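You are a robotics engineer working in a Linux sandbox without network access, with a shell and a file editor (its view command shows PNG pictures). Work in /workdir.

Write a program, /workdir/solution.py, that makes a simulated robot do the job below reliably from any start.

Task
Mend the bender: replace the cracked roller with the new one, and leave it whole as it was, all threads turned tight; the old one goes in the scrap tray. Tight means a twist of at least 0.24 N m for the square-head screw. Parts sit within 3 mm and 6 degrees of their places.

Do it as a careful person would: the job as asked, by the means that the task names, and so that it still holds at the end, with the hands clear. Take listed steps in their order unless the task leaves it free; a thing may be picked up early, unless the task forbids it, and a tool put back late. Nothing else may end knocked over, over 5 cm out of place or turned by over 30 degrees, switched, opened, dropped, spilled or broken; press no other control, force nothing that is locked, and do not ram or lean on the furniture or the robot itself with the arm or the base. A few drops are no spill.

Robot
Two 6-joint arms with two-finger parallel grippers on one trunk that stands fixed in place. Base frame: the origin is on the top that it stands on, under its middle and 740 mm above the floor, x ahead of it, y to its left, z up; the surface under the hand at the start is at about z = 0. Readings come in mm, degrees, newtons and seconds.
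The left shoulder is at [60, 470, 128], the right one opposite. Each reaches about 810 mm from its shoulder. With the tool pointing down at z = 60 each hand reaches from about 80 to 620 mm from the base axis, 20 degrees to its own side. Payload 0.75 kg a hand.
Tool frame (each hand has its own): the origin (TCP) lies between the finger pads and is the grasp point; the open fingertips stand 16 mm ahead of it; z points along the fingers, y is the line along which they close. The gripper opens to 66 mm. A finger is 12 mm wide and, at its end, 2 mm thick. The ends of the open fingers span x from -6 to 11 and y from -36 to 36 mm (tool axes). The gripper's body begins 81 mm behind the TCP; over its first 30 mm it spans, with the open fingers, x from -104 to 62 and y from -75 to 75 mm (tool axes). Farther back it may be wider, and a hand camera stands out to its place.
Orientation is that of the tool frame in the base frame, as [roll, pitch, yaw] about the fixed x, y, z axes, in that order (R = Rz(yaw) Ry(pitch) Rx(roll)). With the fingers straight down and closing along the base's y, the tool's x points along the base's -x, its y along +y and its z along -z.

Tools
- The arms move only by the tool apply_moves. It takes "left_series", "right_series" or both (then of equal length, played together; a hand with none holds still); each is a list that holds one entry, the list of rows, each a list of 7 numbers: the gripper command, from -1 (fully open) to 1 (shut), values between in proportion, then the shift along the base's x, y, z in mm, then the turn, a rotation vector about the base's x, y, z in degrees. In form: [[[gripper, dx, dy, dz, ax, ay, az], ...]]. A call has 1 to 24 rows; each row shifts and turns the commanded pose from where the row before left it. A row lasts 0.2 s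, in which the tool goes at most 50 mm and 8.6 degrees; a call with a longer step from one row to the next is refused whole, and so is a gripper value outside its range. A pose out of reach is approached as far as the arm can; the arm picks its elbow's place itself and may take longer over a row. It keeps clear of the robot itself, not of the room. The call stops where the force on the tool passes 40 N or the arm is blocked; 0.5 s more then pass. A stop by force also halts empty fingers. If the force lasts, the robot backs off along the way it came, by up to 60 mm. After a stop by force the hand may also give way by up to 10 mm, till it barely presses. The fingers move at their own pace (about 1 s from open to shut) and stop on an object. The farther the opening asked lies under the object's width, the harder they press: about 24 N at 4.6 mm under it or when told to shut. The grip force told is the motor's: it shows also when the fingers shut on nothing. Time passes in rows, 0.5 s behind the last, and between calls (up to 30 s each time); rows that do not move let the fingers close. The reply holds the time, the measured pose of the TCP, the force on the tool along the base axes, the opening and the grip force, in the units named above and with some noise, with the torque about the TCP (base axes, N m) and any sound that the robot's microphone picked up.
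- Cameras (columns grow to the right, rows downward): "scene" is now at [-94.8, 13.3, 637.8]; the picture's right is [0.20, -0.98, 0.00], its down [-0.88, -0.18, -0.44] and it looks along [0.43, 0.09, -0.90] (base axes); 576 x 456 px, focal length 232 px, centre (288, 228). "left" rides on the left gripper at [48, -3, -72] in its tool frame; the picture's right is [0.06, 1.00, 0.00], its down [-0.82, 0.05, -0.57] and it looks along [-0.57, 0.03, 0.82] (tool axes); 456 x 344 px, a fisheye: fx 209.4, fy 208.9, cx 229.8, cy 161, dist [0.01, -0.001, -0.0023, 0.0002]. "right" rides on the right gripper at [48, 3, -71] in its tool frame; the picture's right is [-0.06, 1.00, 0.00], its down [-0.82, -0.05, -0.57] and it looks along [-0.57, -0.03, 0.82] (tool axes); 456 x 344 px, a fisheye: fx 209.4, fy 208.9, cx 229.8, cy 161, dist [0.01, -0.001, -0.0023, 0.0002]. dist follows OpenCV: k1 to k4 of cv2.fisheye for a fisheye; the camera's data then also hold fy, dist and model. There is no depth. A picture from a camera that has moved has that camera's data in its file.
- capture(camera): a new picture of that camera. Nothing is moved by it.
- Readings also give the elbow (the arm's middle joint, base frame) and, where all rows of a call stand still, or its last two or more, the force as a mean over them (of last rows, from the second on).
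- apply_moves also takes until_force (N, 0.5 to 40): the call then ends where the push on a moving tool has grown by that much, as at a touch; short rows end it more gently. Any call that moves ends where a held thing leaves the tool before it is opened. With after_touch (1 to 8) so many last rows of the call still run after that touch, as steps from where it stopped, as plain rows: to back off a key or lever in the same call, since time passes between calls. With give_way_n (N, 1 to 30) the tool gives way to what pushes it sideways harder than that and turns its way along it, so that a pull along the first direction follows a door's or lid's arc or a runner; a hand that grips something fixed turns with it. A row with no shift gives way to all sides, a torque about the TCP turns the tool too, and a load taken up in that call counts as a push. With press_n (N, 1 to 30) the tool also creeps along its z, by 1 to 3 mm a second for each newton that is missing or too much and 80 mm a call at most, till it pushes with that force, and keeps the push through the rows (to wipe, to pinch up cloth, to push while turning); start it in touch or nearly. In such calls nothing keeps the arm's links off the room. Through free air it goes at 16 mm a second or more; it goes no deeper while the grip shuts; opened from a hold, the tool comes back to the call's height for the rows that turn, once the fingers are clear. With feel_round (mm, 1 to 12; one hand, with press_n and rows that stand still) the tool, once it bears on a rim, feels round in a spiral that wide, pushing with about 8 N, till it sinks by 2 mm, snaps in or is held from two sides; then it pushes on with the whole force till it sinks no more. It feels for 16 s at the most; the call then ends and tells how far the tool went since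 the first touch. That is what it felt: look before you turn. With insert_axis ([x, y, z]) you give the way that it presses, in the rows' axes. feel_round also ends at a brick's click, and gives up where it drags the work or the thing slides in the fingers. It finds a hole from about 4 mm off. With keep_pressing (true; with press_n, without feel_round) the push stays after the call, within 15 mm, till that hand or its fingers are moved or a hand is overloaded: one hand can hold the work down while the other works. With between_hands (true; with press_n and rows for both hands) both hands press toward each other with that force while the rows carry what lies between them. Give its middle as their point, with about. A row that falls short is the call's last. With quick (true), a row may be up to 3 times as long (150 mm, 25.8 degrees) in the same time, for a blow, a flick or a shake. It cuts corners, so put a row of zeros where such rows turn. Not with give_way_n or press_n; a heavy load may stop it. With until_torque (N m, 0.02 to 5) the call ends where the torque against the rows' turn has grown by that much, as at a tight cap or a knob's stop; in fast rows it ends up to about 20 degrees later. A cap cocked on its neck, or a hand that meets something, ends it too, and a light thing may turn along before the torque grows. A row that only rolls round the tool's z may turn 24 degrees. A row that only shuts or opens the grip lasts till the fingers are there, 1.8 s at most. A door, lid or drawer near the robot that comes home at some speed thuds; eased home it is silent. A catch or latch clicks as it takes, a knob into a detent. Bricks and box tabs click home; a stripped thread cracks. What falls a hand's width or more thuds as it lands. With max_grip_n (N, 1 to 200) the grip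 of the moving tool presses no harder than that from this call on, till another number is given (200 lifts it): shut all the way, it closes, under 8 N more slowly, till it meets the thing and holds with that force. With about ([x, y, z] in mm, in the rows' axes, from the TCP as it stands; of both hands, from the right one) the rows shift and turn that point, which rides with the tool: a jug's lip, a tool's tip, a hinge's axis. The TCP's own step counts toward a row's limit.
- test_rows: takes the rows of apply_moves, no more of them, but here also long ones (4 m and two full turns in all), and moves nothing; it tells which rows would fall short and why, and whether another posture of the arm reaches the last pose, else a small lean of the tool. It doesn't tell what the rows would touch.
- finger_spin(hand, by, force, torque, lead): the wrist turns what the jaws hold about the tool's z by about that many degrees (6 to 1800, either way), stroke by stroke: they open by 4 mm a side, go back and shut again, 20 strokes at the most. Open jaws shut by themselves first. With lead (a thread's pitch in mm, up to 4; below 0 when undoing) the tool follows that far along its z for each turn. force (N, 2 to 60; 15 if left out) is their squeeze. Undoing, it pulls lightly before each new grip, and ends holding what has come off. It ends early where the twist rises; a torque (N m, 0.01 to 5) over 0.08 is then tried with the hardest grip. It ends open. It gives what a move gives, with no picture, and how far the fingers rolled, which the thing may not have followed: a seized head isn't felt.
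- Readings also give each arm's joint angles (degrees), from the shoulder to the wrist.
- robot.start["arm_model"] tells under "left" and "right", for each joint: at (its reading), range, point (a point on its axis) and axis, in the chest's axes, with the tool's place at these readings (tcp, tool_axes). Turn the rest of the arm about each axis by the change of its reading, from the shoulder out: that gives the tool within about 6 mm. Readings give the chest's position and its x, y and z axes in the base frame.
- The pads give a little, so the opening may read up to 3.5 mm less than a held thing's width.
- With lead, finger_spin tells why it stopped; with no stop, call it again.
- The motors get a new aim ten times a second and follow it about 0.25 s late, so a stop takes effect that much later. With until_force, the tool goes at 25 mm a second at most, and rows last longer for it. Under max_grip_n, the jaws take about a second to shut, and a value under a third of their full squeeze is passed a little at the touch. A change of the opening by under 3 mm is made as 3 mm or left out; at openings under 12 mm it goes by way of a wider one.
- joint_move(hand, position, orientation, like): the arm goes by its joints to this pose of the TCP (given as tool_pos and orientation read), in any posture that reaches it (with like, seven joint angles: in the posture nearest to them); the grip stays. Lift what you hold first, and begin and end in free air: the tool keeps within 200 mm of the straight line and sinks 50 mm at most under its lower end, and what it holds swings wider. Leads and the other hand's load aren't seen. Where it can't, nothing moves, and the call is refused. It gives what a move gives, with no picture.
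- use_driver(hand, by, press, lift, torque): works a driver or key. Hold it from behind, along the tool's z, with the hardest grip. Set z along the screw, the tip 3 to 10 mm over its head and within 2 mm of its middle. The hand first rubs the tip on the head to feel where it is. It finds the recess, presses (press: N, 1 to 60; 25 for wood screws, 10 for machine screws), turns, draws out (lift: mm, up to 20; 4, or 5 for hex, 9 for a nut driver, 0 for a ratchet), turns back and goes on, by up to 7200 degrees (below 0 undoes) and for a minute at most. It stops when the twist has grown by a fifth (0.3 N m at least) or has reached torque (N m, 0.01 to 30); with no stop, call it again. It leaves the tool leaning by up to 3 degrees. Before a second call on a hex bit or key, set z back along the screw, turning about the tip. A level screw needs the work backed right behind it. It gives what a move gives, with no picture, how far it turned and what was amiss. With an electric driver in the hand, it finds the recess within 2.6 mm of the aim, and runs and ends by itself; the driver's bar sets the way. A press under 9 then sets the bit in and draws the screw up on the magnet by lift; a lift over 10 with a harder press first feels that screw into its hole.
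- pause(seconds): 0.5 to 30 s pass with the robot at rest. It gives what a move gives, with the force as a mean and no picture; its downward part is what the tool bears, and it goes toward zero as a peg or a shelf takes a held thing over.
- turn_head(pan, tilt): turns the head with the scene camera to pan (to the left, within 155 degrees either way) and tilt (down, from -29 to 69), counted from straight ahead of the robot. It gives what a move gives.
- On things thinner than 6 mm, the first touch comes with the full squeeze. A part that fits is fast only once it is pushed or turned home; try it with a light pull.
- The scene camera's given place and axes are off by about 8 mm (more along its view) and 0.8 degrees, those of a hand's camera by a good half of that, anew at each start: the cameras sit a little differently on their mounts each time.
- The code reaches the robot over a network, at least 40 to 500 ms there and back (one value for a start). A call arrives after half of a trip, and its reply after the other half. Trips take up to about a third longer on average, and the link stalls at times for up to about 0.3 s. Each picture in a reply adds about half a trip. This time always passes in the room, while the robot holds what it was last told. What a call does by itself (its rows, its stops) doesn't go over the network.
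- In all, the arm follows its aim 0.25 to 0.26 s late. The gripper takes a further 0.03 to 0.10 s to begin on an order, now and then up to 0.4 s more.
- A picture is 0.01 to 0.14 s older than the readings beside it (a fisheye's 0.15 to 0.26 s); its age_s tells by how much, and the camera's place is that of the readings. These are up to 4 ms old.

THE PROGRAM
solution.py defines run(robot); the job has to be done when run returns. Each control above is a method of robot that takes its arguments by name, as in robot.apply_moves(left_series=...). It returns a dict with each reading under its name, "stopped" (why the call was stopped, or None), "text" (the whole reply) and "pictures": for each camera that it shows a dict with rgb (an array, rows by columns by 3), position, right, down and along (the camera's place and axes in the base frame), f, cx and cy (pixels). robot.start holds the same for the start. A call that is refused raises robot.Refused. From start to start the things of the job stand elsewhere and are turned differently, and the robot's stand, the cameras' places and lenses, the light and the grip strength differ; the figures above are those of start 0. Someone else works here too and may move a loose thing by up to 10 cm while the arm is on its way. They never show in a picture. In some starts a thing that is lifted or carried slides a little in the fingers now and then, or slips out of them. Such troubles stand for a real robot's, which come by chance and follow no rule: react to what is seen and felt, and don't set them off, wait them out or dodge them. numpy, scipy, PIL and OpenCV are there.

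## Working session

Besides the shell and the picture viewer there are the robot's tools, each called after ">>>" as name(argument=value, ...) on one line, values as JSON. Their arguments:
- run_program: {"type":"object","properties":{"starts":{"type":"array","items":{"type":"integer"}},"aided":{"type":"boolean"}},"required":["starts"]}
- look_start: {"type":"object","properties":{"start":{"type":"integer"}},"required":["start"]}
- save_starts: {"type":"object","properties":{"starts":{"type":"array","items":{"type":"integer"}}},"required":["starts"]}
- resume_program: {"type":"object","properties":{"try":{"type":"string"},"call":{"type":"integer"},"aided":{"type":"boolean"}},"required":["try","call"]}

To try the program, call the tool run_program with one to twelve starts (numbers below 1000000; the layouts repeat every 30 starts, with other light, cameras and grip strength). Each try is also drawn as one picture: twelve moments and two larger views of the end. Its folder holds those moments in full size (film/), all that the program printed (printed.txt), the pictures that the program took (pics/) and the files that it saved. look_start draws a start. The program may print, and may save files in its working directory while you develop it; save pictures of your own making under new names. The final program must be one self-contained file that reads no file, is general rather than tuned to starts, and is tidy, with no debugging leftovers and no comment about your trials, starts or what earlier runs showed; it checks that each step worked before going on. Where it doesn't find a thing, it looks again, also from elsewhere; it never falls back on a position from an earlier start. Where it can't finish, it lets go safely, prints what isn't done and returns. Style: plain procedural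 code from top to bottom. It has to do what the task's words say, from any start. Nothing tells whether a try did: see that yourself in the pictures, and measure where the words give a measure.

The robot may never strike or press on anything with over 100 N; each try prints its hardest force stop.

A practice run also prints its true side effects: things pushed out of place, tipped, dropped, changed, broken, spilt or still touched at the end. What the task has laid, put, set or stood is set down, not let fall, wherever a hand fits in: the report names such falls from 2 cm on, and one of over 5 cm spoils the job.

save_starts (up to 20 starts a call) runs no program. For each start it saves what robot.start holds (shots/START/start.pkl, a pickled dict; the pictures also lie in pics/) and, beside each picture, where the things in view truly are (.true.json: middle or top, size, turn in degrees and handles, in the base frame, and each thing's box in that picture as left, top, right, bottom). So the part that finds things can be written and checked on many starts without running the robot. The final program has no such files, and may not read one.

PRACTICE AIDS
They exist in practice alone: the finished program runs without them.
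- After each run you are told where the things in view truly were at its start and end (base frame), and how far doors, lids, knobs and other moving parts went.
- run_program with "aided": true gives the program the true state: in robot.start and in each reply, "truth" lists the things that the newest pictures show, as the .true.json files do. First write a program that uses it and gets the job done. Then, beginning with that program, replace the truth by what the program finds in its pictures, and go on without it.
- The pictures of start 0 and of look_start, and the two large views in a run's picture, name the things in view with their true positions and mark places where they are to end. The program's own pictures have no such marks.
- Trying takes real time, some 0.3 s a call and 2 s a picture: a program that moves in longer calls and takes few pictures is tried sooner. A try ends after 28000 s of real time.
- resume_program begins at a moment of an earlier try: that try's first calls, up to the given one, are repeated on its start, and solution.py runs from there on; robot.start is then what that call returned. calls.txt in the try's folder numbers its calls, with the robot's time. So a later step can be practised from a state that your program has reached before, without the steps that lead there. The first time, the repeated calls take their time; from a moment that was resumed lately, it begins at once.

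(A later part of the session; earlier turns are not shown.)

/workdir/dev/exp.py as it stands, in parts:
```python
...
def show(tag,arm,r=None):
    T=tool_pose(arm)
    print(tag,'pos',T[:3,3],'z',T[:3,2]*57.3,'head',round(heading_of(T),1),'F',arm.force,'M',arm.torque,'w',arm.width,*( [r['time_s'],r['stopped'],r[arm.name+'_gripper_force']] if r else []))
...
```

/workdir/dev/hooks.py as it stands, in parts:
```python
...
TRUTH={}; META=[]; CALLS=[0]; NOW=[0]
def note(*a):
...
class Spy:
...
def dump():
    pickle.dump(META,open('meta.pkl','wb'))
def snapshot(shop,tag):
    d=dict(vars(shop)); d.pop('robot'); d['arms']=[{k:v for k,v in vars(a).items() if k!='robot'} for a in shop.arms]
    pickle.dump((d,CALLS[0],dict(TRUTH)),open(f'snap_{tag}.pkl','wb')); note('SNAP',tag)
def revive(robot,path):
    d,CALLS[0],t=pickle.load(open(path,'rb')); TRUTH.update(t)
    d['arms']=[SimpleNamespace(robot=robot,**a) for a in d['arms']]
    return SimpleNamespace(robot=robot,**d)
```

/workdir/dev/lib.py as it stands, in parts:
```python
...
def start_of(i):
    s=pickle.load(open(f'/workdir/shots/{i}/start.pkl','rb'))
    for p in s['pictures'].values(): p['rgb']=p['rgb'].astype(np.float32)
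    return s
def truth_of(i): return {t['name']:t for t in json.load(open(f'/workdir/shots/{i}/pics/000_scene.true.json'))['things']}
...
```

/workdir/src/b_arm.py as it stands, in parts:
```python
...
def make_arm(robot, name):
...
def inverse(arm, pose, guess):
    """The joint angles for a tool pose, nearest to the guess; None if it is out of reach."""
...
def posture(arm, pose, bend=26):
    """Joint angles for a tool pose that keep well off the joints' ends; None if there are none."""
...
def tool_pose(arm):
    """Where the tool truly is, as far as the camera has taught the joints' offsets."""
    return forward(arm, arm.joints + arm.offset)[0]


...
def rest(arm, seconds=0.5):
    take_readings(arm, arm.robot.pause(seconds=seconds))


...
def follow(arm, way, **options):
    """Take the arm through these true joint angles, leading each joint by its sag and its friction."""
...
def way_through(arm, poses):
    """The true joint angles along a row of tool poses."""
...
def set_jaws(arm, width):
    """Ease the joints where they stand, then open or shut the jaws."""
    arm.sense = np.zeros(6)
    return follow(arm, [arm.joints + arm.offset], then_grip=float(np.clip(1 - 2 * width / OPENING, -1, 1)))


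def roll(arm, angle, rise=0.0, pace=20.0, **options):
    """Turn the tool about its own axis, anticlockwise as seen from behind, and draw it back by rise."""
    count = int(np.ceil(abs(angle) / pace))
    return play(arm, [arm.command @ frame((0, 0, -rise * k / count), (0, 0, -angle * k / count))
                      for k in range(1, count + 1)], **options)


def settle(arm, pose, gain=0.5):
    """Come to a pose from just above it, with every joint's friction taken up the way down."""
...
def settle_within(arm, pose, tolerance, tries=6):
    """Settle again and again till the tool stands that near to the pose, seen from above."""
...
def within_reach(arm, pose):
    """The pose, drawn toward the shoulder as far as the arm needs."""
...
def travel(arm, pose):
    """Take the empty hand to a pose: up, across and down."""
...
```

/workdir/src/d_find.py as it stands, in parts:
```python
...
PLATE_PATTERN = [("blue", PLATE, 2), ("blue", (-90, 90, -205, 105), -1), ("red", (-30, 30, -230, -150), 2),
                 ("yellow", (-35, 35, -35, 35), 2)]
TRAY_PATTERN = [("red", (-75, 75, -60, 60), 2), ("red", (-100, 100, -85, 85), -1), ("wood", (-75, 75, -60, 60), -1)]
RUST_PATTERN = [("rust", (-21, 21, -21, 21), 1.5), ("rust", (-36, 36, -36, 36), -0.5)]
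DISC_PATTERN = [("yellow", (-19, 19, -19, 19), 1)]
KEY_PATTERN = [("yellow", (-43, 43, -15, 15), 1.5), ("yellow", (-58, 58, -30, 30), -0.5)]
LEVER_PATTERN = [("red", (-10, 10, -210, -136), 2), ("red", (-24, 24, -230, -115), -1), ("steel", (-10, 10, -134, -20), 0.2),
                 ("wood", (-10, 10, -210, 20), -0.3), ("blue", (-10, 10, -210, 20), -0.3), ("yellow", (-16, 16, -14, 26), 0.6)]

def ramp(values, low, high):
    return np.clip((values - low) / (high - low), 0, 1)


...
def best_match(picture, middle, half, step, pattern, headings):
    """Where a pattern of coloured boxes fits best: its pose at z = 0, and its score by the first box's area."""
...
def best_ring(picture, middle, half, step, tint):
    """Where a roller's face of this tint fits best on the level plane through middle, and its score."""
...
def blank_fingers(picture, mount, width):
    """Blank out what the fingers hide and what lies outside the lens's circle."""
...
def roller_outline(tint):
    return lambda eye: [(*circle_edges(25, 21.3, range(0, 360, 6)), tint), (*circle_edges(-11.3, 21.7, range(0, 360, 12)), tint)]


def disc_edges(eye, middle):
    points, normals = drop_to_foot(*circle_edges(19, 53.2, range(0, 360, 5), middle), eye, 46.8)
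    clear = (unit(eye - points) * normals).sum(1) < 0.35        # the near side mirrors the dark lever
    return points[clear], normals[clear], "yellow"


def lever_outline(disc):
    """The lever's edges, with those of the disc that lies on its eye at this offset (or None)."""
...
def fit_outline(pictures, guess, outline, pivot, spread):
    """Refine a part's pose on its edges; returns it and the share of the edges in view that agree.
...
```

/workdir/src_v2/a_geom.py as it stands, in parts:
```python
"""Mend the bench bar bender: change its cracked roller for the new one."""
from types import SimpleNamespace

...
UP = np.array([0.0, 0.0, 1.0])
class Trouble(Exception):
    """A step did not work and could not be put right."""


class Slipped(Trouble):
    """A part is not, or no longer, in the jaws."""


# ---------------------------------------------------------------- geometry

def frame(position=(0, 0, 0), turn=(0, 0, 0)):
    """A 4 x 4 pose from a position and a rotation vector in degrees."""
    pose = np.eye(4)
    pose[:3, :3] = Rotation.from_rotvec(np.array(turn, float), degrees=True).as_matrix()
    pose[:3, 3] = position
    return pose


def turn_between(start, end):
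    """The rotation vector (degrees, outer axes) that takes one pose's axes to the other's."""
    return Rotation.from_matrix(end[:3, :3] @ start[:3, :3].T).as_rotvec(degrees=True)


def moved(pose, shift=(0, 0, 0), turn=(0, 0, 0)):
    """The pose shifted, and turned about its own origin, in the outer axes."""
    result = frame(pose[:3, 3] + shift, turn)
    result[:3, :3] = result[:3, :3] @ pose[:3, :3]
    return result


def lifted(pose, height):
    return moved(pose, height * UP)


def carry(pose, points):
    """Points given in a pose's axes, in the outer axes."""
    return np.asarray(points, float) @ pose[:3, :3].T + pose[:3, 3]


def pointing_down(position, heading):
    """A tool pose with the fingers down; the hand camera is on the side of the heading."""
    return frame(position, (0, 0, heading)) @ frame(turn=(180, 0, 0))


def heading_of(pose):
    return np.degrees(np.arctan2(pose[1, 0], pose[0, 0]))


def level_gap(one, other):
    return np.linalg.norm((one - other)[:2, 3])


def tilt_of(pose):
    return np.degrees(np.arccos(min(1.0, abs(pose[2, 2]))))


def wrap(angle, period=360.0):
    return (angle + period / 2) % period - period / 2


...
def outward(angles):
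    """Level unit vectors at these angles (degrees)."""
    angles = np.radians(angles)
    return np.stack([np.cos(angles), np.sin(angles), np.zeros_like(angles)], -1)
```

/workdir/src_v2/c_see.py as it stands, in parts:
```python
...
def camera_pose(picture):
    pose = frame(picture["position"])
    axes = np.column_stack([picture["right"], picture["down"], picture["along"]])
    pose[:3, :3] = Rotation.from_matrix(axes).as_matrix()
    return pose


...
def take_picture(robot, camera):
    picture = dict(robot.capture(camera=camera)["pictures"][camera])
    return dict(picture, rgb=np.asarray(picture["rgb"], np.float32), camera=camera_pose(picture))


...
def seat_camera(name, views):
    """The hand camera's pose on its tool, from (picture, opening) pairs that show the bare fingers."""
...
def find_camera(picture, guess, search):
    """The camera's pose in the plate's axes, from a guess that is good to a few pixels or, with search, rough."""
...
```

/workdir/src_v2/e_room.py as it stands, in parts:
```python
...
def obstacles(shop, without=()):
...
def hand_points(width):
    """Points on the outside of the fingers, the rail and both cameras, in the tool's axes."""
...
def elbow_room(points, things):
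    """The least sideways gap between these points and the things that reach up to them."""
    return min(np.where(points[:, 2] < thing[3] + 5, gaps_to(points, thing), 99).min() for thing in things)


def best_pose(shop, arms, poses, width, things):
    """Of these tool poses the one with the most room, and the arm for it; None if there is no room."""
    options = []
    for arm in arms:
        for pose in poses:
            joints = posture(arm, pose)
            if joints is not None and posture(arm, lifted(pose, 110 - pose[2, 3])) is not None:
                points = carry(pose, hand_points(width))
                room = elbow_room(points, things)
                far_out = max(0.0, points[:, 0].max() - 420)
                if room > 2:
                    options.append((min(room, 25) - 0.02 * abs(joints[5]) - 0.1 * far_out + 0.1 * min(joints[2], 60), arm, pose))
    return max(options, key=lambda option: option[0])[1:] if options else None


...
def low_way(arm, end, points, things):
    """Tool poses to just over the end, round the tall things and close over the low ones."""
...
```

```bash
cd /workdir && cat > src/f_look.py <<'E'


# ---------------------------------------------------------------- looking for the things

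PARKED = {"left": pointing_down((230, 400, 230), 180), "right": pointing_down((230, -400, 230), 180)}
HEAD_VIEWS = [(0, 66), (35, 62), (-35, 62), (0, 52)]
TINTS = {"old": "rust", "new": "steel"}


def park(arm):
    if level_gap(tool_pose(arm), PARKED[arm.name]) > 20:
        travel(arm, PARKED[arm.name])


def use(shop, arm):
    """Send the other arm out of the way."""
    for other in shop.arms:
        if other is not arm:
            park(other)
    return arm


def nearest_arm(shop, pose):
    return min(shop.arms, key=lambda arm: np.linalg.norm((arm.points[1] - pose[:3, 3])[:2]))


def spot(picture, name):
    """The rough pose of a thing anywhere on the table; None if the picture does not show it."""
    if name == "new":
        place, score = best_ring(picture, (220, 0, 22), 520, 2, "steel")
        return frame(place * (1, 1, 0)) if score > 0.35 else None
    pattern, height, headings, least = SCENE_PATTERNS[name]
    pose, score = best_match(picture, (220, 0, height), 540, 3, pattern, headings)
    if name == "bench":
        pose = best_match(picture, carry(pose, height * UP), 220, 1, pattern, heading_of(pose) + np.arange(-4, 4.1, 0.5))[0]
    return pose if score > least else None


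def spot_from_head(shop, name, needed=True):
    """Find a thing with the scene camera, turning the head if it does not show."""
    for view in HEAD_VIEWS:
        if view != shop.head:
            shop.robot.turn_head(pan=view[0], tilt=view[1])
            shop.robot.pause(seconds=0.5)
            shop.head = view
        picture = take_picture(shop.robot, "scene")
        picture["camera"] = moved(picture["camera"], shop.scene_error)
        pose = spot(picture, name)
        note('spot', name, None if pose is None else pose[:3, 3], None if pose is None else round(heading_of(pose), 1))
        if pose is not None:
            return pose
    if needed:
        raise Trouble(f"the scene camera does not find it ({name})")
    return None


def look(shop, arm):
    """A picture of the hand's camera. Over the plate it also teaches the arm its joints' offsets."""
    rest(arm)
    picture = take_picture(shop.robot, arm.name)
    picture["rgb"] = blank_fingers(picture, arm.mount, arm.width)
    tool = np.linalg.inv(shop.bench) @ tool_pose(arm)
    count = 0
    if abs(tool[0, 3]) < 85 and -195 < tool[1, 3] < 95:
        for search in (False, True) if arm.taught else (True,):
            camera, count = find_camera(picture, tool @ arm.mount, search)
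            joints = inverse(arm, shop.bench @ camera @ np.linalg.inv(arm.mount), arm.joints + arm.offset)
            if count >= (50 if arm.taught else 100) and joints is not None:
                arm.offset, arm.taught = joints - arm.joints, True
                break
    picture["camera"] = tool_pose(arm) @ arm.mount
    note_look(shop, arm, count, tool)
    return picture


def look_from(shop, arm, pose):
    travel(arm, within_reach(arm, pose))
    return look(shop, arm)


def see_roller(picture, age, near, half, heights, tilt):
    """The roller's pose, if it lies near this one at one of these heights above it; else None."""
    place, score = max((best_ring(picture, near[:3, 3] + (22 + height) * UP, half, 1, TINTS[age]) for height in heights),
                       key=lambda ring: ring[1])
    guess = near.copy()
    guess[:3, 3] = place - 22 * near[:3, 2]
    pose, share = fit_outline([picture], guess, roller_outline(TINTS[age]), 22 * UP, (8, 8, 6, tilt, tilt, 0.01))
    note_part(age, pose, score, share)
    return pose if score > 0.2 and share > 0.5 else None


def see_disc(picture, lever):
    """The disc's offset from the middle of the lever's eye; None if it does not lie there."""
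    place, score = best_match(picture, carry(lever, 53 * UP), 44, 1, DISC_PATTERN, [0])
    guess = moved(lever, (place[:3, 3] - carry(lever, 53 * UP)) * (1, 1, 0))
    pose, share = fit_outline([picture], guess, lambda eye: [disc_edges(eye, (0, 0))], 53 * UP, (8, 8, 0.01, 0.01, 0.01, 0.01))
    note_part('disc', pose, score, share)
    return (np.linalg.inv(lever) @ pose)[:2, 3] if score > 0.3 and share > 0.4 else None


def see_lever(pictures, guess, disc, spread):
    pose, share = fit_outline(pictures, guess, lever_outline(disc), np.array([0, -64, 40]), spread)
    note_part('lever', pose, 0, share)
    return pose if share > 0.5 else None
E
python - <<'E'
s=open('/workdir/src/d_find.py').read()
s=s.replace('''

def ramp(''','''SCENE_PATTERNS = {"bench": (PLATE_PATTERN, 12, range(0, 360, 3), 0.5), "tray": (TRAY_PATTERN, 22, range(0, 180, 5), 0.45),
                  "key": (KEY_PATTERN, 108, range(0, 180, 15), 0.42), "old": (RUST_PATTERN, 24, [0], 0.35),
                  "lever": (LEVER_PATTERN, 44, range(0, 360, 3), 0.4)}


def ramp(''',1)
open('/workdir/src/d_find.py','w').write(s)
E
cat > src/g_job.py <<'E'


# ---------------------------------------------------------------- handling

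POST_TOP = 47.0
NUDGES = [(0, 0, 0), (0, 0, 0), *(2.2 * outward(np.arange(0.0, 360, 60)))]


def check_way(arm, stopped):
    if stopped:
        raise Trouble(f"the {arm.name} hand was stopped: {stopped}")


def check_grip(arm, width, stopped=None):
    if abs(arm.width - width) > 3.5:
        arm.held, arm.load = None, 0.0
        raise Trouble(f"the {arm.name} jaws stand at {arm.width} mm instead of {width} mm")
    check_way(arm, stopped)


def held_pose(arm):
    return tool_pose(arm) @ arm.held


def put(arm, pose, stride=5.0):
    """Take the held part in a straight line to this pose."""
    return go(arm, pose @ np.linalg.inv(arm.held), stride)


def come_down(arm, grip):
    check_way(arm, go(arm, grip, 6.0))
    if tool_pose(arm)[2, 3] > grip[2, 3] + 6:
        raise Trouble(f"the {arm.name} fingers stand on something")


def let_go(arm, width, height=30.0):
    set_jaws(arm, width)
    arm.held, arm.load = None, 0.0
    go(arm, within_reach(arm, lifted(tool_pose(arm), height)), 8.0)


def free_hand(arm):
    """Lower what the hand holds till it rests, let go and rise."""
    if arm.held is not None:
        go(arm, lifted(tool_pose(arm), -held_pose(arm)[2, 3] - 4), 4.0, until_force=14)
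    if arm.held is not None or tool_pose(arm)[2, 3] < 100:
        let_go(arm, min(OPENING, max(arm.width + 14, 44)), 45)


def lower_over_post(arm, seat, depth, width, see_held, nudges):
    """Line the held part's bore up with the post and take it down to its seat, which is so deep under the post's top."""
    for nudge in nudges:
        target = moved(seat, nudge)
        hover = lifted(target, depth + 7)
        for _ in range(6):
            check_grip(arm, width, settle(arm, hover @ np.linalg.inv(arm.held)))
            see_held()
            note('hover', (held_pose(arm) - hover)[:3, 3], turn_between(hover, held_pose(arm)))
            if level_gap(held_pose(arm), hover) < 1.0 and np.linalg.norm(turn_between(hover, held_pose(arm))) < 2.0:
                break
        check_grip(arm, width, put(arm, lifted(target, depth - 8), 4.0))
        see_held()
        note('mouth', (held_pose(arm) - seat)[:3, 3], arm)
        if held_pose(arm)[2, 3] < seat[2, 3] + depth - 3.5:
            for push in (2, 7):
                check_grip(arm, width, put(arm, lifted(target, -push)))
                note('seat', (held_pose(arm) - seat)[:3, 3], arm)
                if held_pose(arm)[2, 3] < seat[2, 3] + 2:
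                    break
            return True
        check_grip(arm, width, put(arm, lifted(hover, 4)))
    return False


# ---------------------------------------------------------------- getting to know the place

def survey(shop):
    """Find the bender, and measure each hand's camera and each arm's errors on its plate."""
    for arm in shop.arms:
        set_jaws(arm, OPENING)
        park(arm)
        rest(arm)
        seat = seat_camera(arm.name, [(take_picture(shop.robot, arm.name), arm.width)])
        note('seat', seat is not None)
        arm.mount, arm.taught = arm.mount if seat is None else seat, False
    shop.bench = spot_from_head(shop, "bench")
    last = nearest_arm(shop, shop.bench)
    for trust, arm in zip((0.9, 0.5), sorted(shop.arms, key=lambda arm: arm is last)):
        near_end = min((shop.bench @ frame((0, y, 170)) for y in (0, -110)), key=lambda end: level_gap(end, PARKED[arm.name]))
        look_from(shop, use(shop, arm), pointing_down(near_end[:3, 3], 180))
        if not arm.taught:
            raise Trouble(f"the {arm.name} hand's camera does not make out the bender")
        error = trust * (arm.read - tool_pose(arm))[:3, 3] * (1, 1, 0)
        arm.offset = inverse(arm, moved(tool_pose(arm), error), arm.joints) - arm.joints
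        shop.bench, shop.scene_error = moved(shop.bench, error), shop.scene_error + error
        note('bench', shop.bench[:3, 3], arm.offset)
    shop.lever, shop.rollers = shop.bench, {"old": lifted(shop.bench, PLATE_TOP)}
    return True


# ---------------------------------------------------------------- the screw

PITCH = 1.25
THREAD = 4.2 * 360          # degrees from tight to free
HEAD_WIDTH = 10.8           # what the jaws read on the square head's flats
TIGHT_GRIP = 76.5           # the TCP's height on the head of the tight screw
LOOSE_GRIP = 81.5           # and on the head of the loose one


def screw_grip(shop, heading, height, aside=0.5):
    return shop.bench @ pointing_down((0, 0, height), heading) @ frame((-aside, 0, 0))


def stroke_ends(shop, arm):
    """The least and the greatest heading over the screw that the wrist allows, a multiple of 90 degrees apart."""
    ahead = 180 - heading_of(shop.bench)
    wrist = posture(arm, screw_grip(shop, ahead, 100))[5]
    headings = [heading for heading in range(-360, 721, 90) if abs(wrist + heading - ahead) < 166]
    return headings[0], headings[-1]


def come_down_on_screw(shop, arm, grip, tolerance):
    hover = lifted(grip, 97 - grip[2, 3])
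    set_jaws(arm, 46)
    for _ in range(4):
        settle(arm, hover)
        look(shop, arm)
        if level_gap(tool_pose(arm), hover) > tolerance:
            settle_within(arm, hover, tolerance)
        come_down(arm, grip) if False else go(arm, grip, 5.0)
        if level_gap(tool_pose(arm), grip) < tolerance + 0.4 and abs(tool_pose(arm)[2, 3] - grip[2, 3]) < 2.0:
            return
        go(arm, hover, 8.0)
    come_down(arm, grip)


def grip_afresh(shop, arm, heading, back, height):
    """Open the jaws, turn them back by so much to this heading and shut them on the head again."""
    set_jaws(arm, 40)
    check_way(arm, roll(arm, back))
    grip = screw_grip(shop, heading, height)
    for _ in range(4):
        check_way(arm, settle(arm, grip))
        if level_gap(tool_pose(arm), grip) < 2.0 and abs(tool_pose(arm)[2, 3] - height) < 2.0:
            break
    set_jaws(arm, 0)


def undo_screw(shop):
    """Turn the screw out of its thread. It stays standing in the disc."""
    arm = use(shop, nearest_arm(shop, shop.bench))
    first, last = stroke_ends(shop, arm)
    look_from(shop, arm, screw_grip(shop, first, 130))
    come_down_on_screw(shop, arm, screw_grip(shop, first, TIGHT_GRIP + min(5.0, PITCH * shop.undone / 360)), 1.2)
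    set_jaws(arm, 0)
    while True:
        rise = PITCH * np.clip(THREAD - shop.undone - 180, 0, last - first) / 360
        check_grip(arm, HEAD_WIDTH, roll(arm, last - first, rise))
        shop.undone += last - first
        note('undo', shop.undone, arm)
        if shop.undone > THREAD + 270:
            break
        grip_afresh(shop, arm, first, first - last, min(LOOSE_GRIP, TIGHT_GRIP + PITCH * shop.undone / 360))
    let_go(arm, 40)
    return True


def centre_screw(shop, arm, heading, nudge):
    """Shut the jaws on the loose screw from two sides in turn, which stands it upright over its hole."""
    found = 0
    for side in (-90, 0) * 3:
        come_down_on_screw(shop, arm, moved(screw_grip(shop, heading + side, LOOSE_GRIP + 1), nudge), 0.7)
        set_jaws(arm, 0)
        if arm.width > HEAD_WIDTH + 1.5:
            set_jaws(arm, 26)
            roll(arm, -25)
            set_jaws(arm, 0)
            roll(arm, 25)
        note('flats', arm)
        found = found + 1 if abs(arm.width - HEAD_WIDTH) < 1.5 else 0
        if found >= 2 and side == 0:
            return
        let_go(arm, 46, 16)
    raise Trouble("the jaws do not find the screw's head")


def run_screw_in(shop):
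    """Start the screw in its thread and turn it down till it bears on the disc."""
    arm = use(shop, nearest_arm(shop, shop.bench))
    last, first = stroke_ends(shop, arm)
    look_from(shop, arm, screw_grip(shop, first - 90, 130))
    centre_screw(shop, arm, first, 0.5 * np.array(NUDGES[shop.attempt % len(NUDGES)]))
    go(arm, lifted(tool_pose(arm), -3), 2.0)
    for turned in range(0, int(THREAD + 720), first - last):
        if turned:
            grip_afresh(shop, arm, first, first - last, max(TIGHT_GRIP + 1, LOOSE_GRIP - PITCH * turned / 360))
        stopped = roll(arm, last - first, -PITCH * (first - last) / 360, 12.0, until_torque=0.15)
        note('in', turned, arm, stopped)
        check_grip(arm, HEAD_WIDTH)
        if stopped:
            shop.flats = heading_of(np.linalg.inv(shop.bench) @ tool_pose(arm))
            let_go(arm, 40)
            return True
    raise Trouble("the screw has not taken its thread")


def tighten_screw(shop):
    """Twist the screw till the torque, less the wrist's own friction, is well over what is asked."""
    arm = use(shop, nearest_arm(shop, shop.bench))
    middle = np.mean(stroke_ends(shop, arm))
    heading = middle + wrap(shop.flats - middle, 90)
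    travel(arm, screw_grip(shop, heading + 12, 105))
    friction = []
    for _ in range(3):
        roll(arm, -4)
        friction.append(arm.torque[2])
    come_down_on_screw(shop, arm, screw_grip(shop, heading, TIGHT_GRIP + 0.5, (1.5, 0.5, 2.5)[shop.attempt % 3]), 0.8)
    check_grip(arm, HEAD_WIDTH, set_jaws(arm, 0))
    shut, twist = arm.width, 0.0
    note('flats', np.array(friction) * 100, arm)
    for _ in range(20):
        roll(arm, -4)
        note('tight', arm)
        twist = max(twist, arm.torque[2] - max(0.0, np.mean(friction)))
        if arm.width > shut + 0.5:
            break
        shop.flats = heading_of(np.linalg.inv(shop.bench) @ tool_pose(arm))
        if twist > 0.4:
            break
    roll(arm, 3)
    let_go(arm, 40)
    print(f"The screw was twisted with {twist:.2f} N m.")
    return twist > 0.32


# ---------------------------------------------------------------- the lever, with the disc and the screw riding on its eye

BAR_WIDTH = 21.7
LEVER_GRIP = pointing_down((0, -64, 51), 270) @ frame((-2, 0, 0))       # in the lever's axes, where it balances
ASIDE = frame((70, -14, -0.5), (0, 0, -29))                             # on its rest and its pin, clear of the post


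def find_lever(shop):
    """Measure the lever and its disc from two sides; the arm is left over the place to grip."""
    arm = use(shop, nearest_arm(shop, shop.lever @ LEVER_GRIP))
    set_jaws(arm, OPENING)
    side = min((0, 180), key=lambda side: abs(wrap(heading_of(shop.lever) + side - 180)))
    level = frame(shop.lever[:3, 3] * (1, 1, 0), (0, 0, heading_of(shop.lever)))
    pictures = [look_from(shop, arm, level @ pointing_down((0, -95, 140), side) @ frame((-8, 0, 0)))]
    guess, score = best_match(pictures[0], carry(level, (0, -95, 46)), 230, 2, LEVER_PATTERN, range(0, 360, 2))
    note('lever match', score)
    lever = see_lever(pictures, guess, None, (6, 6, 0.5, 0.3, 0.1, 3)) if score > 0.4 else None
    if lever is None:
        park(arm)
        shop.lever = spot_from_head(shop, "lever")
        raise Trouble("the lever is not where it was left")
    shop.lever = lever
    pictures.append(look_from(shop, arm, lifted(lever @ LEVER_GRIP, 55)))
    lever = see_lever(pictures, lever, None, (6, 6, 6, 4, 0.1, 3))
    if lever is None:
        raise Trouble("the lever's outline does not show")
    shop.lever, shop.disc = lever, see_disc(pictures[0], lever)
    return arm


def see_held_lever(shop, arm):
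    picture = look(shop, arm)
    lever = see_lever([picture], held_pose(arm), shop.disc, (1, 0.05, 0.5, 4, 0.05, 2))
    if lever is not None:
        arm.held = np.linalg.inv(tool_pose(arm)) @ lever
    shop.lever = held_pose(arm)


def lift_lever(shop, arm):
    """Grip the lever and lift it level till its eye is above the post."""
    grip = shop.lever @ LEVER_GRIP
    set_jaws(arm, 48)
    settle_within(arm, lifted(grip, 22), 2.0)
    come_down(arm, grip)
    check_grip(arm, BAR_WIDTH, set_jaws(arm, 0))
    look(shop, arm)
    arm.held, arm.load = np.linalg.inv(tool_pose(arm)) @ shop.lever, 5.4
    level = frame(shop.lever[:3, 3] * (1, 1, 0), (0, 0, heading_of(shop.lever)))
    for height in (26, 30, 34):
        check_grip(arm, BAR_WIDTH, put(arm, lifted(level, height)))
        see_held_lever(shop, arm)
        if shop.lever[2, 3] > 20:
            return True
    check_grip(arm, BAR_WIDTH, put(arm, level))
    let_go(arm, 48)
    return False


def put_lever_aside(shop, arm):
    aside = shop.bench @ ASIDE
    check_grip(arm, BAR_WIDTH, put(arm, lifted(aside, 25), 10.0))
    see_held_lever(shop, arm)
    check_grip(arm, BAR_WIDTH, put(arm, lifted(aside, -3)))
    shop.lever = held_pose(arm)
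    let_go(arm, 48)


def lies_at(lever, goal, slack, angle):
    return level_gap(lever, goal) < slack and abs(wrap(heading_of(lever) - heading_of(goal))) < angle and lever[2, 3] < 5


def take_lever_off(shop):
    arm = find_lever(shop)
    if lies_at(shop.lever, shop.bench @ ASIDE, 12, 10):
        return True
    if lift_lever(shop, arm):
        put_lever_aside(shop, arm)
    else:
        shop.undone = THREAD - 360
        undo_screw(shop)
    return False


def put_lever_back(shop):
    arm = find_lever(shop)
    if lies_at(shop.lever, shop.bench, 2.8, 2.5):
        return True
    if lift_lever(shop, arm):
        check_grip(arm, BAR_WIDTH, put(arm, lifted(shop.bench, 25), 10.0))
        see_held_lever(shop, arm)
        nudges = [along * shop.bench[:3, 1] for along in (0, 2.5, -2.5)]
        if lower_over_post(arm, shop.bench, 13, BAR_WIDTH, lambda: see_held_lever(shop, arm), nudges):
            let_go(arm, 48)
        else:
            put_lever_aside(shop, arm)
    return False


# ---------------------------------------------------------------- the rollers

ROLLER_WIDTH = 49.8
ROLLER_POINTS = np.vstack([25 * outward(np.arange(0.0, 360, 45)), np.zeros(3)])


def roller_grips(pose, lean=0):
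    middle = carry(pose, 11 * UP) + 2 * UP
    return [pointing_down(middle, heading) @ frame(turn=(0, lean, 0)) @ frame((-2, 0, -10)) for heading in range(0, 360, 15)]


def choose_grip(shop, age, goal):
    """The arm and the grip for the roller: upright, and by an arm that also reaches the goal, if that can be."""
    things = obstacles(shop, without=[age, "post"])
    able = [arm for arm in shop.arms if best_pose(shop, [arm], roller_grips(goal), things)]
    for arms, leans in ((able, [0]), (shop.arms, [0]), (shop.arms, [-20, 20]), (shop.arms, [-35, 35])):
        choice = best_pose(shop, arms, [grip for lean in leans for grip in roller_grips(shop.rollers[age], lean)], things)
        if choice:
            return choice
    raise Trouble(f"no hand gets at the {age} roller")


def see_lying_roller(shop, arm, age):
    """Measure the roller under the hand; returns how far it is from where it was thought to be."""
    near = frame(shop.rollers[age][:3, 3] * (1, 1, 0))
    pose = see_roller(look(shop, arm), age, near, 125, (0, 6, 12, 22, 34, 46), 2)
    if pose is None:
        raise Trouble(f"the {arm.name} hand's camera does not find the {age} roller")
    shop.rollers[age] = pose
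    return level_gap(pose, near)


def go_over_roller(shop, age, goal):
    """Find the things on the table anew and bring an open hand just over the roller; returns the arm and its grip."""
    for arm in shop.arms:
        park(arm)
    shop.tray, shop.key = spot_from_head(shop, "tray"), spot_from_head(shop, "key", needed=False)
    for name in shop.loose:
        pose = spot_from_head(shop, name, needed=name == age)
        shop.rollers.update({} if pose is None else {name: pose})
    for _ in range(5):
        arm, grip = choose_grip(shop, age, goal())
        set_jaws(use(shop, arm), OPENING)
        travel(arm, within_reach(arm, lifted(grip, 110)))
        for height in (None, 45):
            if height:
                check_way(arm, go(arm, lifted(grip, height)))
            before = shop.rollers[age]
            if see_lying_roller(shop, arm, age) > (6 if height else 20):
                break
            grip = moved(grip, carry(shop.rollers[age], 11 * UP) - carry(before, 11 * UP))
        else:
            if elbow_room(carry(grip, hand_points(OPENING)), obstacles(shop, without=[age, "post"])) > 0:
                return arm, lifted(grip, max(0.0, 20 - grip[2, 3]))
    raise Trouble(f"the {age} roller does not stay put")


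def see_held_roller(shop, arm, age):
    picture = look(shop, arm)
    pose = see_roller(picture, age, held_pose(arm), 46, (-10, -5, 0, 5), 4)
    if pose is not None:
        arm.held = np.linalg.inv(tool_pose(arm)) @ pose


def take_roller(shop, arm, age, grip):
    settle_within(arm, lifted(grip, 26), 2.0)
    come_down(arm, grip)
    check_grip(arm, ROLLER_WIDTH, set_jaws(arm, 0))
    arm.held, arm.load = np.linalg.inv(tool_pose(arm)) @ shop.rollers[age], 2.8
    shop.loose.add(age)
    see_held_roller(shop, arm, age)


def pose_to_place(shop, arm, age, place):
    """The tool pose with the most room that stands the held roller on this place; None if there is none."""
    poses = [place @ frame(turn=(0, 0, heading)) @ np.linalg.inv(arm.held) for heading in range(0, 360, 15)]
    choice = best_pose(shop, [arm], poses, obstacles(shop, without=[age, "post"]))
    return choice and choice[1]


def carry_roller(shop, arm, age, end):
    """Lift the roller and carry it to just over this tool pose."""
    points = np.vstack([hand_points(ROLLER_WIDTH), carry(arm.held, ROLLER_POINTS)])
    way = low_way(arm, end, points, obstacles(shop, without=[age]))
    for extra in (0, 6):
        check_grip(arm, ROLLER_WIDTH, go(arm, lifted(way[0], extra), 6.0))
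        if tool_pose(arm)[2, 3] > way[0][2, 3] - 5:
            break
    check_grip(arm, ROLLER_WIDTH, follow(arm, way_through(arm, way[1:])))
    see_held_roller(shop, arm, age)


def upright(arm, place):
    """The held roller's pose when it stands on this place, turned as it is now."""
    return frame(place[:3, 3], (0, 0, heading_of(held_pose(arm))))


def set_roller_down(shop, arm, age, place):
    place = upright(arm, place)
    check_grip(arm, ROLLER_WIDTH, put(arm, lifted(place, 10)))
    check_grip(arm, ROLLER_WIDTH, put(arm, lifted(place, -3), 4.0))
    note('down', held_pose(arm)[:3, 3], arm)
    shop.rollers[age] = place
    let_go(arm, 62, 45)


def hand_over(shop, giver, age, goal):
    """Set the held roller down where the other arm reaches it too, near the way to the goal."""
    taker = next(arm for arm in shop.arms if arm is not giver)
    things, here = obstacles(shop, without=[age]), shop.rollers[age]
    places = [frame((x, y, 0)) for x in range(110, 400, 20) for y in range(-80, 81, 20)]
    for place in sorted(places, key=lambda p: level_gap(p, here) + level_gap(p, goal) + abs(p[1, 3])):
        if elbow_room(carry(place, ROLLER_POINTS), things) > 22 and best_pose(shop, [taker], roller_grips(place), things):
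            end = pose_to_place(shop, giver, age, place)
            if end is not None:
                carry_roller(shop, giver, age, end)
                return set_roller_down(shop, giver, age, place)
    raise Trouble("there is no place to hand the roller over")


def in_tray(shop, pose):
    return (np.abs((np.linalg.inv(shop.tray) @ pose)[:2, 3]) < (58, 43)).all()


def scrap_old_roller(shop):
    if "old" in shop.loose:
        for arm in shop.arms:
            park(arm)
        shop.tray, shop.rollers["old"] = spot_from_head(shop, "tray"), spot_from_head(shop, "old")
        if in_tray(shop, shop.rollers["old"]):
            return True
    arm, grip = go_over_roller(shop, "old", lambda: lifted(shop.tray, 4))
    take_roller(shop, arm, "old", grip)
    for _ in range(3):
        floor = lifted(shop.tray, 4)
        end = pose_to_place(shop, arm, "old", floor)
        if end is None:
            hand_over(shop, arm, "old", floor)
            return False
        carry_roller(shop, arm, "old", lifted(end, 44))
        shop.tray = spot_from_head(shop, "tray")
        if level_gap(shop.tray, floor) < 20:
            set_roller_down(shop, arm, "old", floor)
            return False
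    raise Trouble("the scrap tray does not stay put")


def fit_new_roller(shop):
    def is_seated():
        return level_gap(shop.rollers["new"], seat) < 3 and shop.rollers["new"][2, 3] < PLATE_TOP + 4

    seat = lifted(shop.bench, PLATE_TOP)
    arm, grip = go_over_roller(shop, "new", lambda: seat)
    if is_seated():
        return True
    take_roller(shop, arm, "new", grip)
    end = pose_to_place(shop, arm, "new", seat)
    if end is None:
        hand_over(shop, arm, "new", seat)
        return False
    carry_roller(shop, arm, "new", end)
    if not lower_over_post(arm, upright(arm, seat), 35, ROLLER_WIDTH, lambda: see_held_roller(shop, arm, "new"), NUDGES):
        hand_over(shop, arm, "new", seat)
        return False
    shop.rollers["new"] = seat
    let_go(arm, 62, 60)
    see_lying_roller(shop, arm, "new")
    return is_seated()


# ---------------------------------------------------------------- the job

STEPS = [("find the bender", survey, 3), ("undo the screw", undo_screw, 4), ("take the lever off", take_lever_off, 8),
         ("put the cracked roller in the scrap tray", scrap_old_roller, 9), ("fit the new roller", fit_new_roller, 9),
         ("put the lever back", put_lever_back, 8), ("run the screw in", run_screw_in, 5), ("tighten the screw", tighten_screw, 6)]


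def keep_trying(shop, step, attempts):
    """Run a step till it has seen or felt that it is done."""
    for shop.attempt in range(attempts):
        try:
            if step(shop):
                return True
        except (Trouble, shop.robot.Refused) as trouble:
            print(f"Setback: {trouble}.")
            note_trouble(trouble)
            for arm in shop.arms:
                with suppress(Trouble, shop.robot.Refused):
                    free_hand(arm)
    return False


def run(robot):
    shop = SimpleNamespace(robot=robot, arms=[make_arm(robot, "left"), make_arm(robot, "right")], head=None,
                           scene_error=np.zeros(3), undone=0.0, loose={"new"})
    for done, (_, step, attempts) in enumerate(STEPS):
        if not keep_trying(shop, step, attempts):
            print("Not done:", "; ".join(what for what, _, _ in STEPS[done:]) + ".")
            break
    else:
        print("The bender is mended.")
    for arm in shop.arms:
        with suppress(Trouble, robot.Refused):
            park(arm)
E
python - <<'E'
import re
s=open('/workdir/src/g_job.py').read()
s=s.replace("come_down(arm, grip) if False else go(arm, grip, 5.0)","go(arm, grip, 5.0)")
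open('/workdir/src/g_job.py','w').write(s)
s=open('/workdir/src/a_geom.py').read()
s=s.replace("from types","from contextlib import suppress\nfrom types").replace('''class Slipped(Trouble):
    """A part is not, or no longer, in the jaws."""


''','').replace("A step did not work and could not be put right.","A step did not go as it should.")
open('/workdir/src/a_geom.py','w').write(s)
s=open('/workdir/src/e_room.py').read()
s=s.replace("def best_pose(shop, arms, poses, width, things):","def best_pose(shop, arms, poses, things):").replace("hand_points(width))\n                room","hand_points(OPENING))\n                room").replace("points[:, 0].max() - 420","points[:, 0].max() - shop.bench[0, 3] - 130")
open('/workdir/src/e_room.py','w').write(s)
E
cat > dev/drive.py <<'E'
exec(open('/workdir/dev/lib.py').read())
exec(open('/workdir/dev/hooks.py').read())
import traceback
def note_look(shop,arm,count,before):
    META[-1].update(camera=tool_pose(arm)@arm.mount,tool=tool_pose(arm),n=count,bench=shop.bench,width=arm.width)
    jump=((np.linalg.inv(shop.bench)@tool_pose(arm))-before)[:3,3]
    if count and (count<60 or np.abs(jump).max()>3): note('look n',count,'jump',jump)
    BENCH[0]=shop.bench
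BENCH=[None]; TB=[None]
def note_part(name,pose,score,share):
    t=TRUTH.get({'old':'cracked roller','new':'new roller','disc':'cover disc','lever':'bending lever'}[name]); e=''
    if t:
        if TB[0] is None: TB[0]=frame(np.array(TRUTH['bending lever']['centre'])*[1,1,0]+[0,95,0])
        P=TB[0]@np.linalg.inv(BENCH[0])@pose
        if name=='lever':
            T=frame(t['centre'],(0,0,t['yaw']+90))@frame((0,95.25,-32)); T[2,3]=TRUTH['cover disc']['centre'][2]-50.5
            e=f"err {(carry(P,(0,0,32))-T[:3,3]-(0,0,32)).round(1)} yaw {wrap(heading_of(P)-heading_of(T)):.1f} tilt {tilt_of(P):.1f}/{t['tilt']}"
        else: e=f"err {(carry(P,(0,0,50.5 if name=='disc' else 11))-t['centre']).round(1)} tilt {tilt_of(P):.1f}/{t['tilt']}"
        if name=='disc': s=TRUTH['square-head screw']; e+=f" screw {np.array(s['centre'])-t['centre']} {s['tilt']}"
    note(' see',name,(np.linalg.inv(BENCH[0])@pose)[:3,3],f'{score:.2f} {share:.2f}',e)
def note_trouble(e): note('TROUBLE',e,[f'{f.name}:{f.lineno}' for f in traceback.extract_tb(e.__traceback__)][1:])
def drive(robot,resume=None,first=0,until=99,hook=None):
    robot=Spy(robot)
    for t in robot.start.get('truth',[]) or []: TRUTH[t['name']]=t
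    try:
        if resume: shop=revive(robot,f'/workdir/runs/{resume}/snap_{first}.pkl'); TB[0]=shop.TB
        else: shop = SimpleNamespace(robot=robot, arms=[make_arm(robot, "left"), make_arm(robot, "right")], head=None, scene_error=np.zeros(3), undone=0.0, loose={"new"})
        if TB[0] is None and 'bending lever' in TRUTH: TB[0]=frame(np.array(TRUTH['bending lever']['centre'])*[1,1,0]+[0,95,0])
        shop.TB=TB[0]
        if hook: hook(shop)
        for k,(what,step,n) in enumerate(STEPS):
            if k<first or k>=until: continue
            snapshot(shop,k)
            if not keep_trying(shop,step,n): print('NOT DONE',what); note('NOT DONE',what); break
        for arm in shop.arms: park(arm)
        note('END')
    finally: dump()
E
cat > solution.py <<'E'
exec(open('/workdir/dev/drive.py').read())
def run(robot): drive(robot)
E
cat > dev/t_scene.py <<'E'
exec(open('/workdir/dev/lib.py').read())
for i in range(30):
    p=start_of(i)['pictures']['scene']; t=truth_of(i); p['camera']=camera_pose(p)
    b=spot(p,'bench'); d=b[:2,3]-np.array(t['bending lever']['centre'])[:2]-[0,95]
    k,sk=best_match(p,(220,0,108),540,3,KEY_PATTERN,range(0,180,15)); l,sl=best_match(p,(220,0,44),540,3,LEVER_PATTERN,range(0,360,3))
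    o,so=best_match(p,(220,0,24),540,3,RUST_PATTERN,[0])
    print(i,d.round(),round(heading_of(b),1),'key',(k[:2,3]-t['box key']['centre'][:2]-d).round(),round(sk,2),'lever',(l-b)[:2,3].round(),round(heading_of(l)),round(sl,2),'rust',round(so,2),o[:2,3])
E
python dev/t_scene.py
```

```text
0 [-3. 13.] 0.5 key [ 3. -1.] 0.75 lever [ 2. -1.] 0 1.22 rust 0.12 [172. 216.]
1 [6. 1.] 1.0 key [ 7. -6.] 0.67 lever [ 3. -4.] 0 1.28 rust 0.12 [196.  48.]
2 [ 3. -6.] 0.0 key [-1. -2.] 0.75 lever [ 0. -1.] 0 1.28 rust 0.13 [202. 138.]
3 [ 21. -12.] 0.0 key [-3. -7.] 0.84 lever [-1. -2.] 0 1.12 rust 0.16 [322.  84.]
4 [-0.  4.] 0.5 key [ 2. -7.] 0.8 lever [ 2. -4.] 0 1.15 rust 0.24 [304.  51.]
5 [-9. -7.] 0.0 key [ 4. -1.] 0.85 lever [ 0. -2.] 0 1.25 rust 0.11 [259. 186.]
6 [9. 4.] 1.0 key [ 1. -2.] 0.72 lever [ 2. -1.] 0 1.21 rust 0.15 [289.  45.]
7 [-1. 14.] 2.0 key [10. -0.] 0.75 lever [ 5. -3.] 0 1.24 rust 0.12 [232.   6.]
8 [-6. -6.] 1.0 key [ 14. -10.] 0.73 lever [ 4. -4.] 0 1.19 rust 0.23 [247. -12.]
9 [ 9. -5.] 0.0 key [-3.  1.] 0.69 lever [-1. -1.] 0 1.03 rust 0.12 [313.  33.]
10 [-7.  6.] 0.5 key [ 1. -1.] 0.83 lever [ 2. -3.] 0 1.23 rust 0.12 [241.  48.]
11 [-6.  4.] 2.5 key [ 8. -0.] 0.74 lever [5. 1.] 0 0.93 rust 0.2 [283. 147.]
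12 [-12.   5.] 1.5 key [ 8. -0.] 0.7 lever [ 4. -0.] 0 1.22 rust 0.13 [229.  -6.]
13 [-2. -1.] 0.0 key [ 1. -4.] 0.79 lever [ 0. -2.] 0 1.25 rust 0.1 [ 256. -156.]
14 [18. -8.] 0.0 key [  7. -11.] 0.78 lever [ 0. -4.] 0 1.2 rust 0.12 [295. 384.]
15 [-19.  -6.] 0.0 key [-1.  0.] 0.83 lever [ 0. -3.] 0 1.11 rust 0.1 [358. 228.]
16 [10.  0.] 0.0 key [-1. -3.] 0.6 lever [ 0. -2.] 0 1.29 rust 0.16 [244.  90.]
17 [-2.  1.] 0.5 key [ 7. -6.] 0.59 lever [ 3. -2.] 0 1.24 rust 0.11 [250.  -6.]
18 [-14.  14.] 1.0 key [ 7. -1.] 0.7 lever [ 3. -1.] 0 1.14 rust 0.12 [247. -90.]
19 [-7.  4.] 0.0 key [ 1. -1.] 0.83 lever [ 0. -1.] 0 1.12 rust 0.19 [271.  42.]
20 [-9. 11.] 0.0 key [2. 0.] 0.83 lever [ 0. -2.] 0 1.1 rust 0.08 [190.  54.]
21 [-9.  4.] 2.0 key [11. -7.] 0.84 lever [ 5. -4.] 0 1.16 rust 0.18 [292.  48.]
22 [6. 4.] 0.0 key [-1. -7.] 0.77 lever [ 1. -3.] 0 1.26 rust 0.17 [244.  99.]
23 [7. 4.] 1.5 key [ 15. -12.] 0.83 lever [ 3. -3.] 0 1.18 rust 0.15 [259.  93.]
24 [5. 3.] 2.0 key [13. -4.] 0.85 lever [3. 0.] 0 1.2 rust 0.11 [ 322. -153.]
25 [-1. 17.] -0.5 key [-4. -1.] 0.69 lever [ 0. -1.] 0 1.12 rust 0.13 [253. 246.]
26 [6. 4.] 1.5 key [11. -3.] 0.82 lever [ 4. -2.] 0 1.22 rust 0.12 [ 268. -204.]
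27 [-9. -2.] 0.0 key [-4. -2.] 0.73 lever [-2.  0.] 0 1.05 rust 0.11 [ 250. -108.]
28 [-8.  6.] 0.0 key [-1. -1.] 0.64 lever [-1. -3.] 0 1.24 rust 0.15 [238. 174.]
29 [-5.  0.] 0.0 key [-0. -1.] 0.82 lever [ 0. -3.] 0 1.28 rust 0.1 [241.  45.]
```

```bash
cd /workdir && ls && wc -l src/* dev/*.py
```

```text
dev
grips.txt
pics
runs
shots
solution.py
src
src_v1
src_v2
start0
    78 src/a_geom.py
   223 src/b_arm.py
   211 src/c_see.py
   158 src/d_find.py
    85 src/e_room.py
   104 src/f_look.py
   537 src/g_job.py
    44 dev/aided.py
    32 dev/an1.py
    26 dev/an2.py
    65 dev/ba.py
    30 dev/ba2.py
    36 dev/cam.py
    25 dev/col.py
    34 dev/data.py
    37 dev/drive.py
    50 dev/exp.py
    21 dev/fing.py
    53 dev/fing2.py
    36 dev/hooks.py
    26 dev/kin.py
    12 dev/lib.py
    16 dev/mont.py
    18 dev/rect.py
    13 dev/show.py
    15 dev/t_disc.py
     8 dev/t_key.py
    14 dev/t_l2.py
    22 dev/t_lever.py
    12 dev/t_off.py
     7 dev/t_plate.py
    18 dev/t_roll.py
     7 dev/t_scene.py
  2073 total
```

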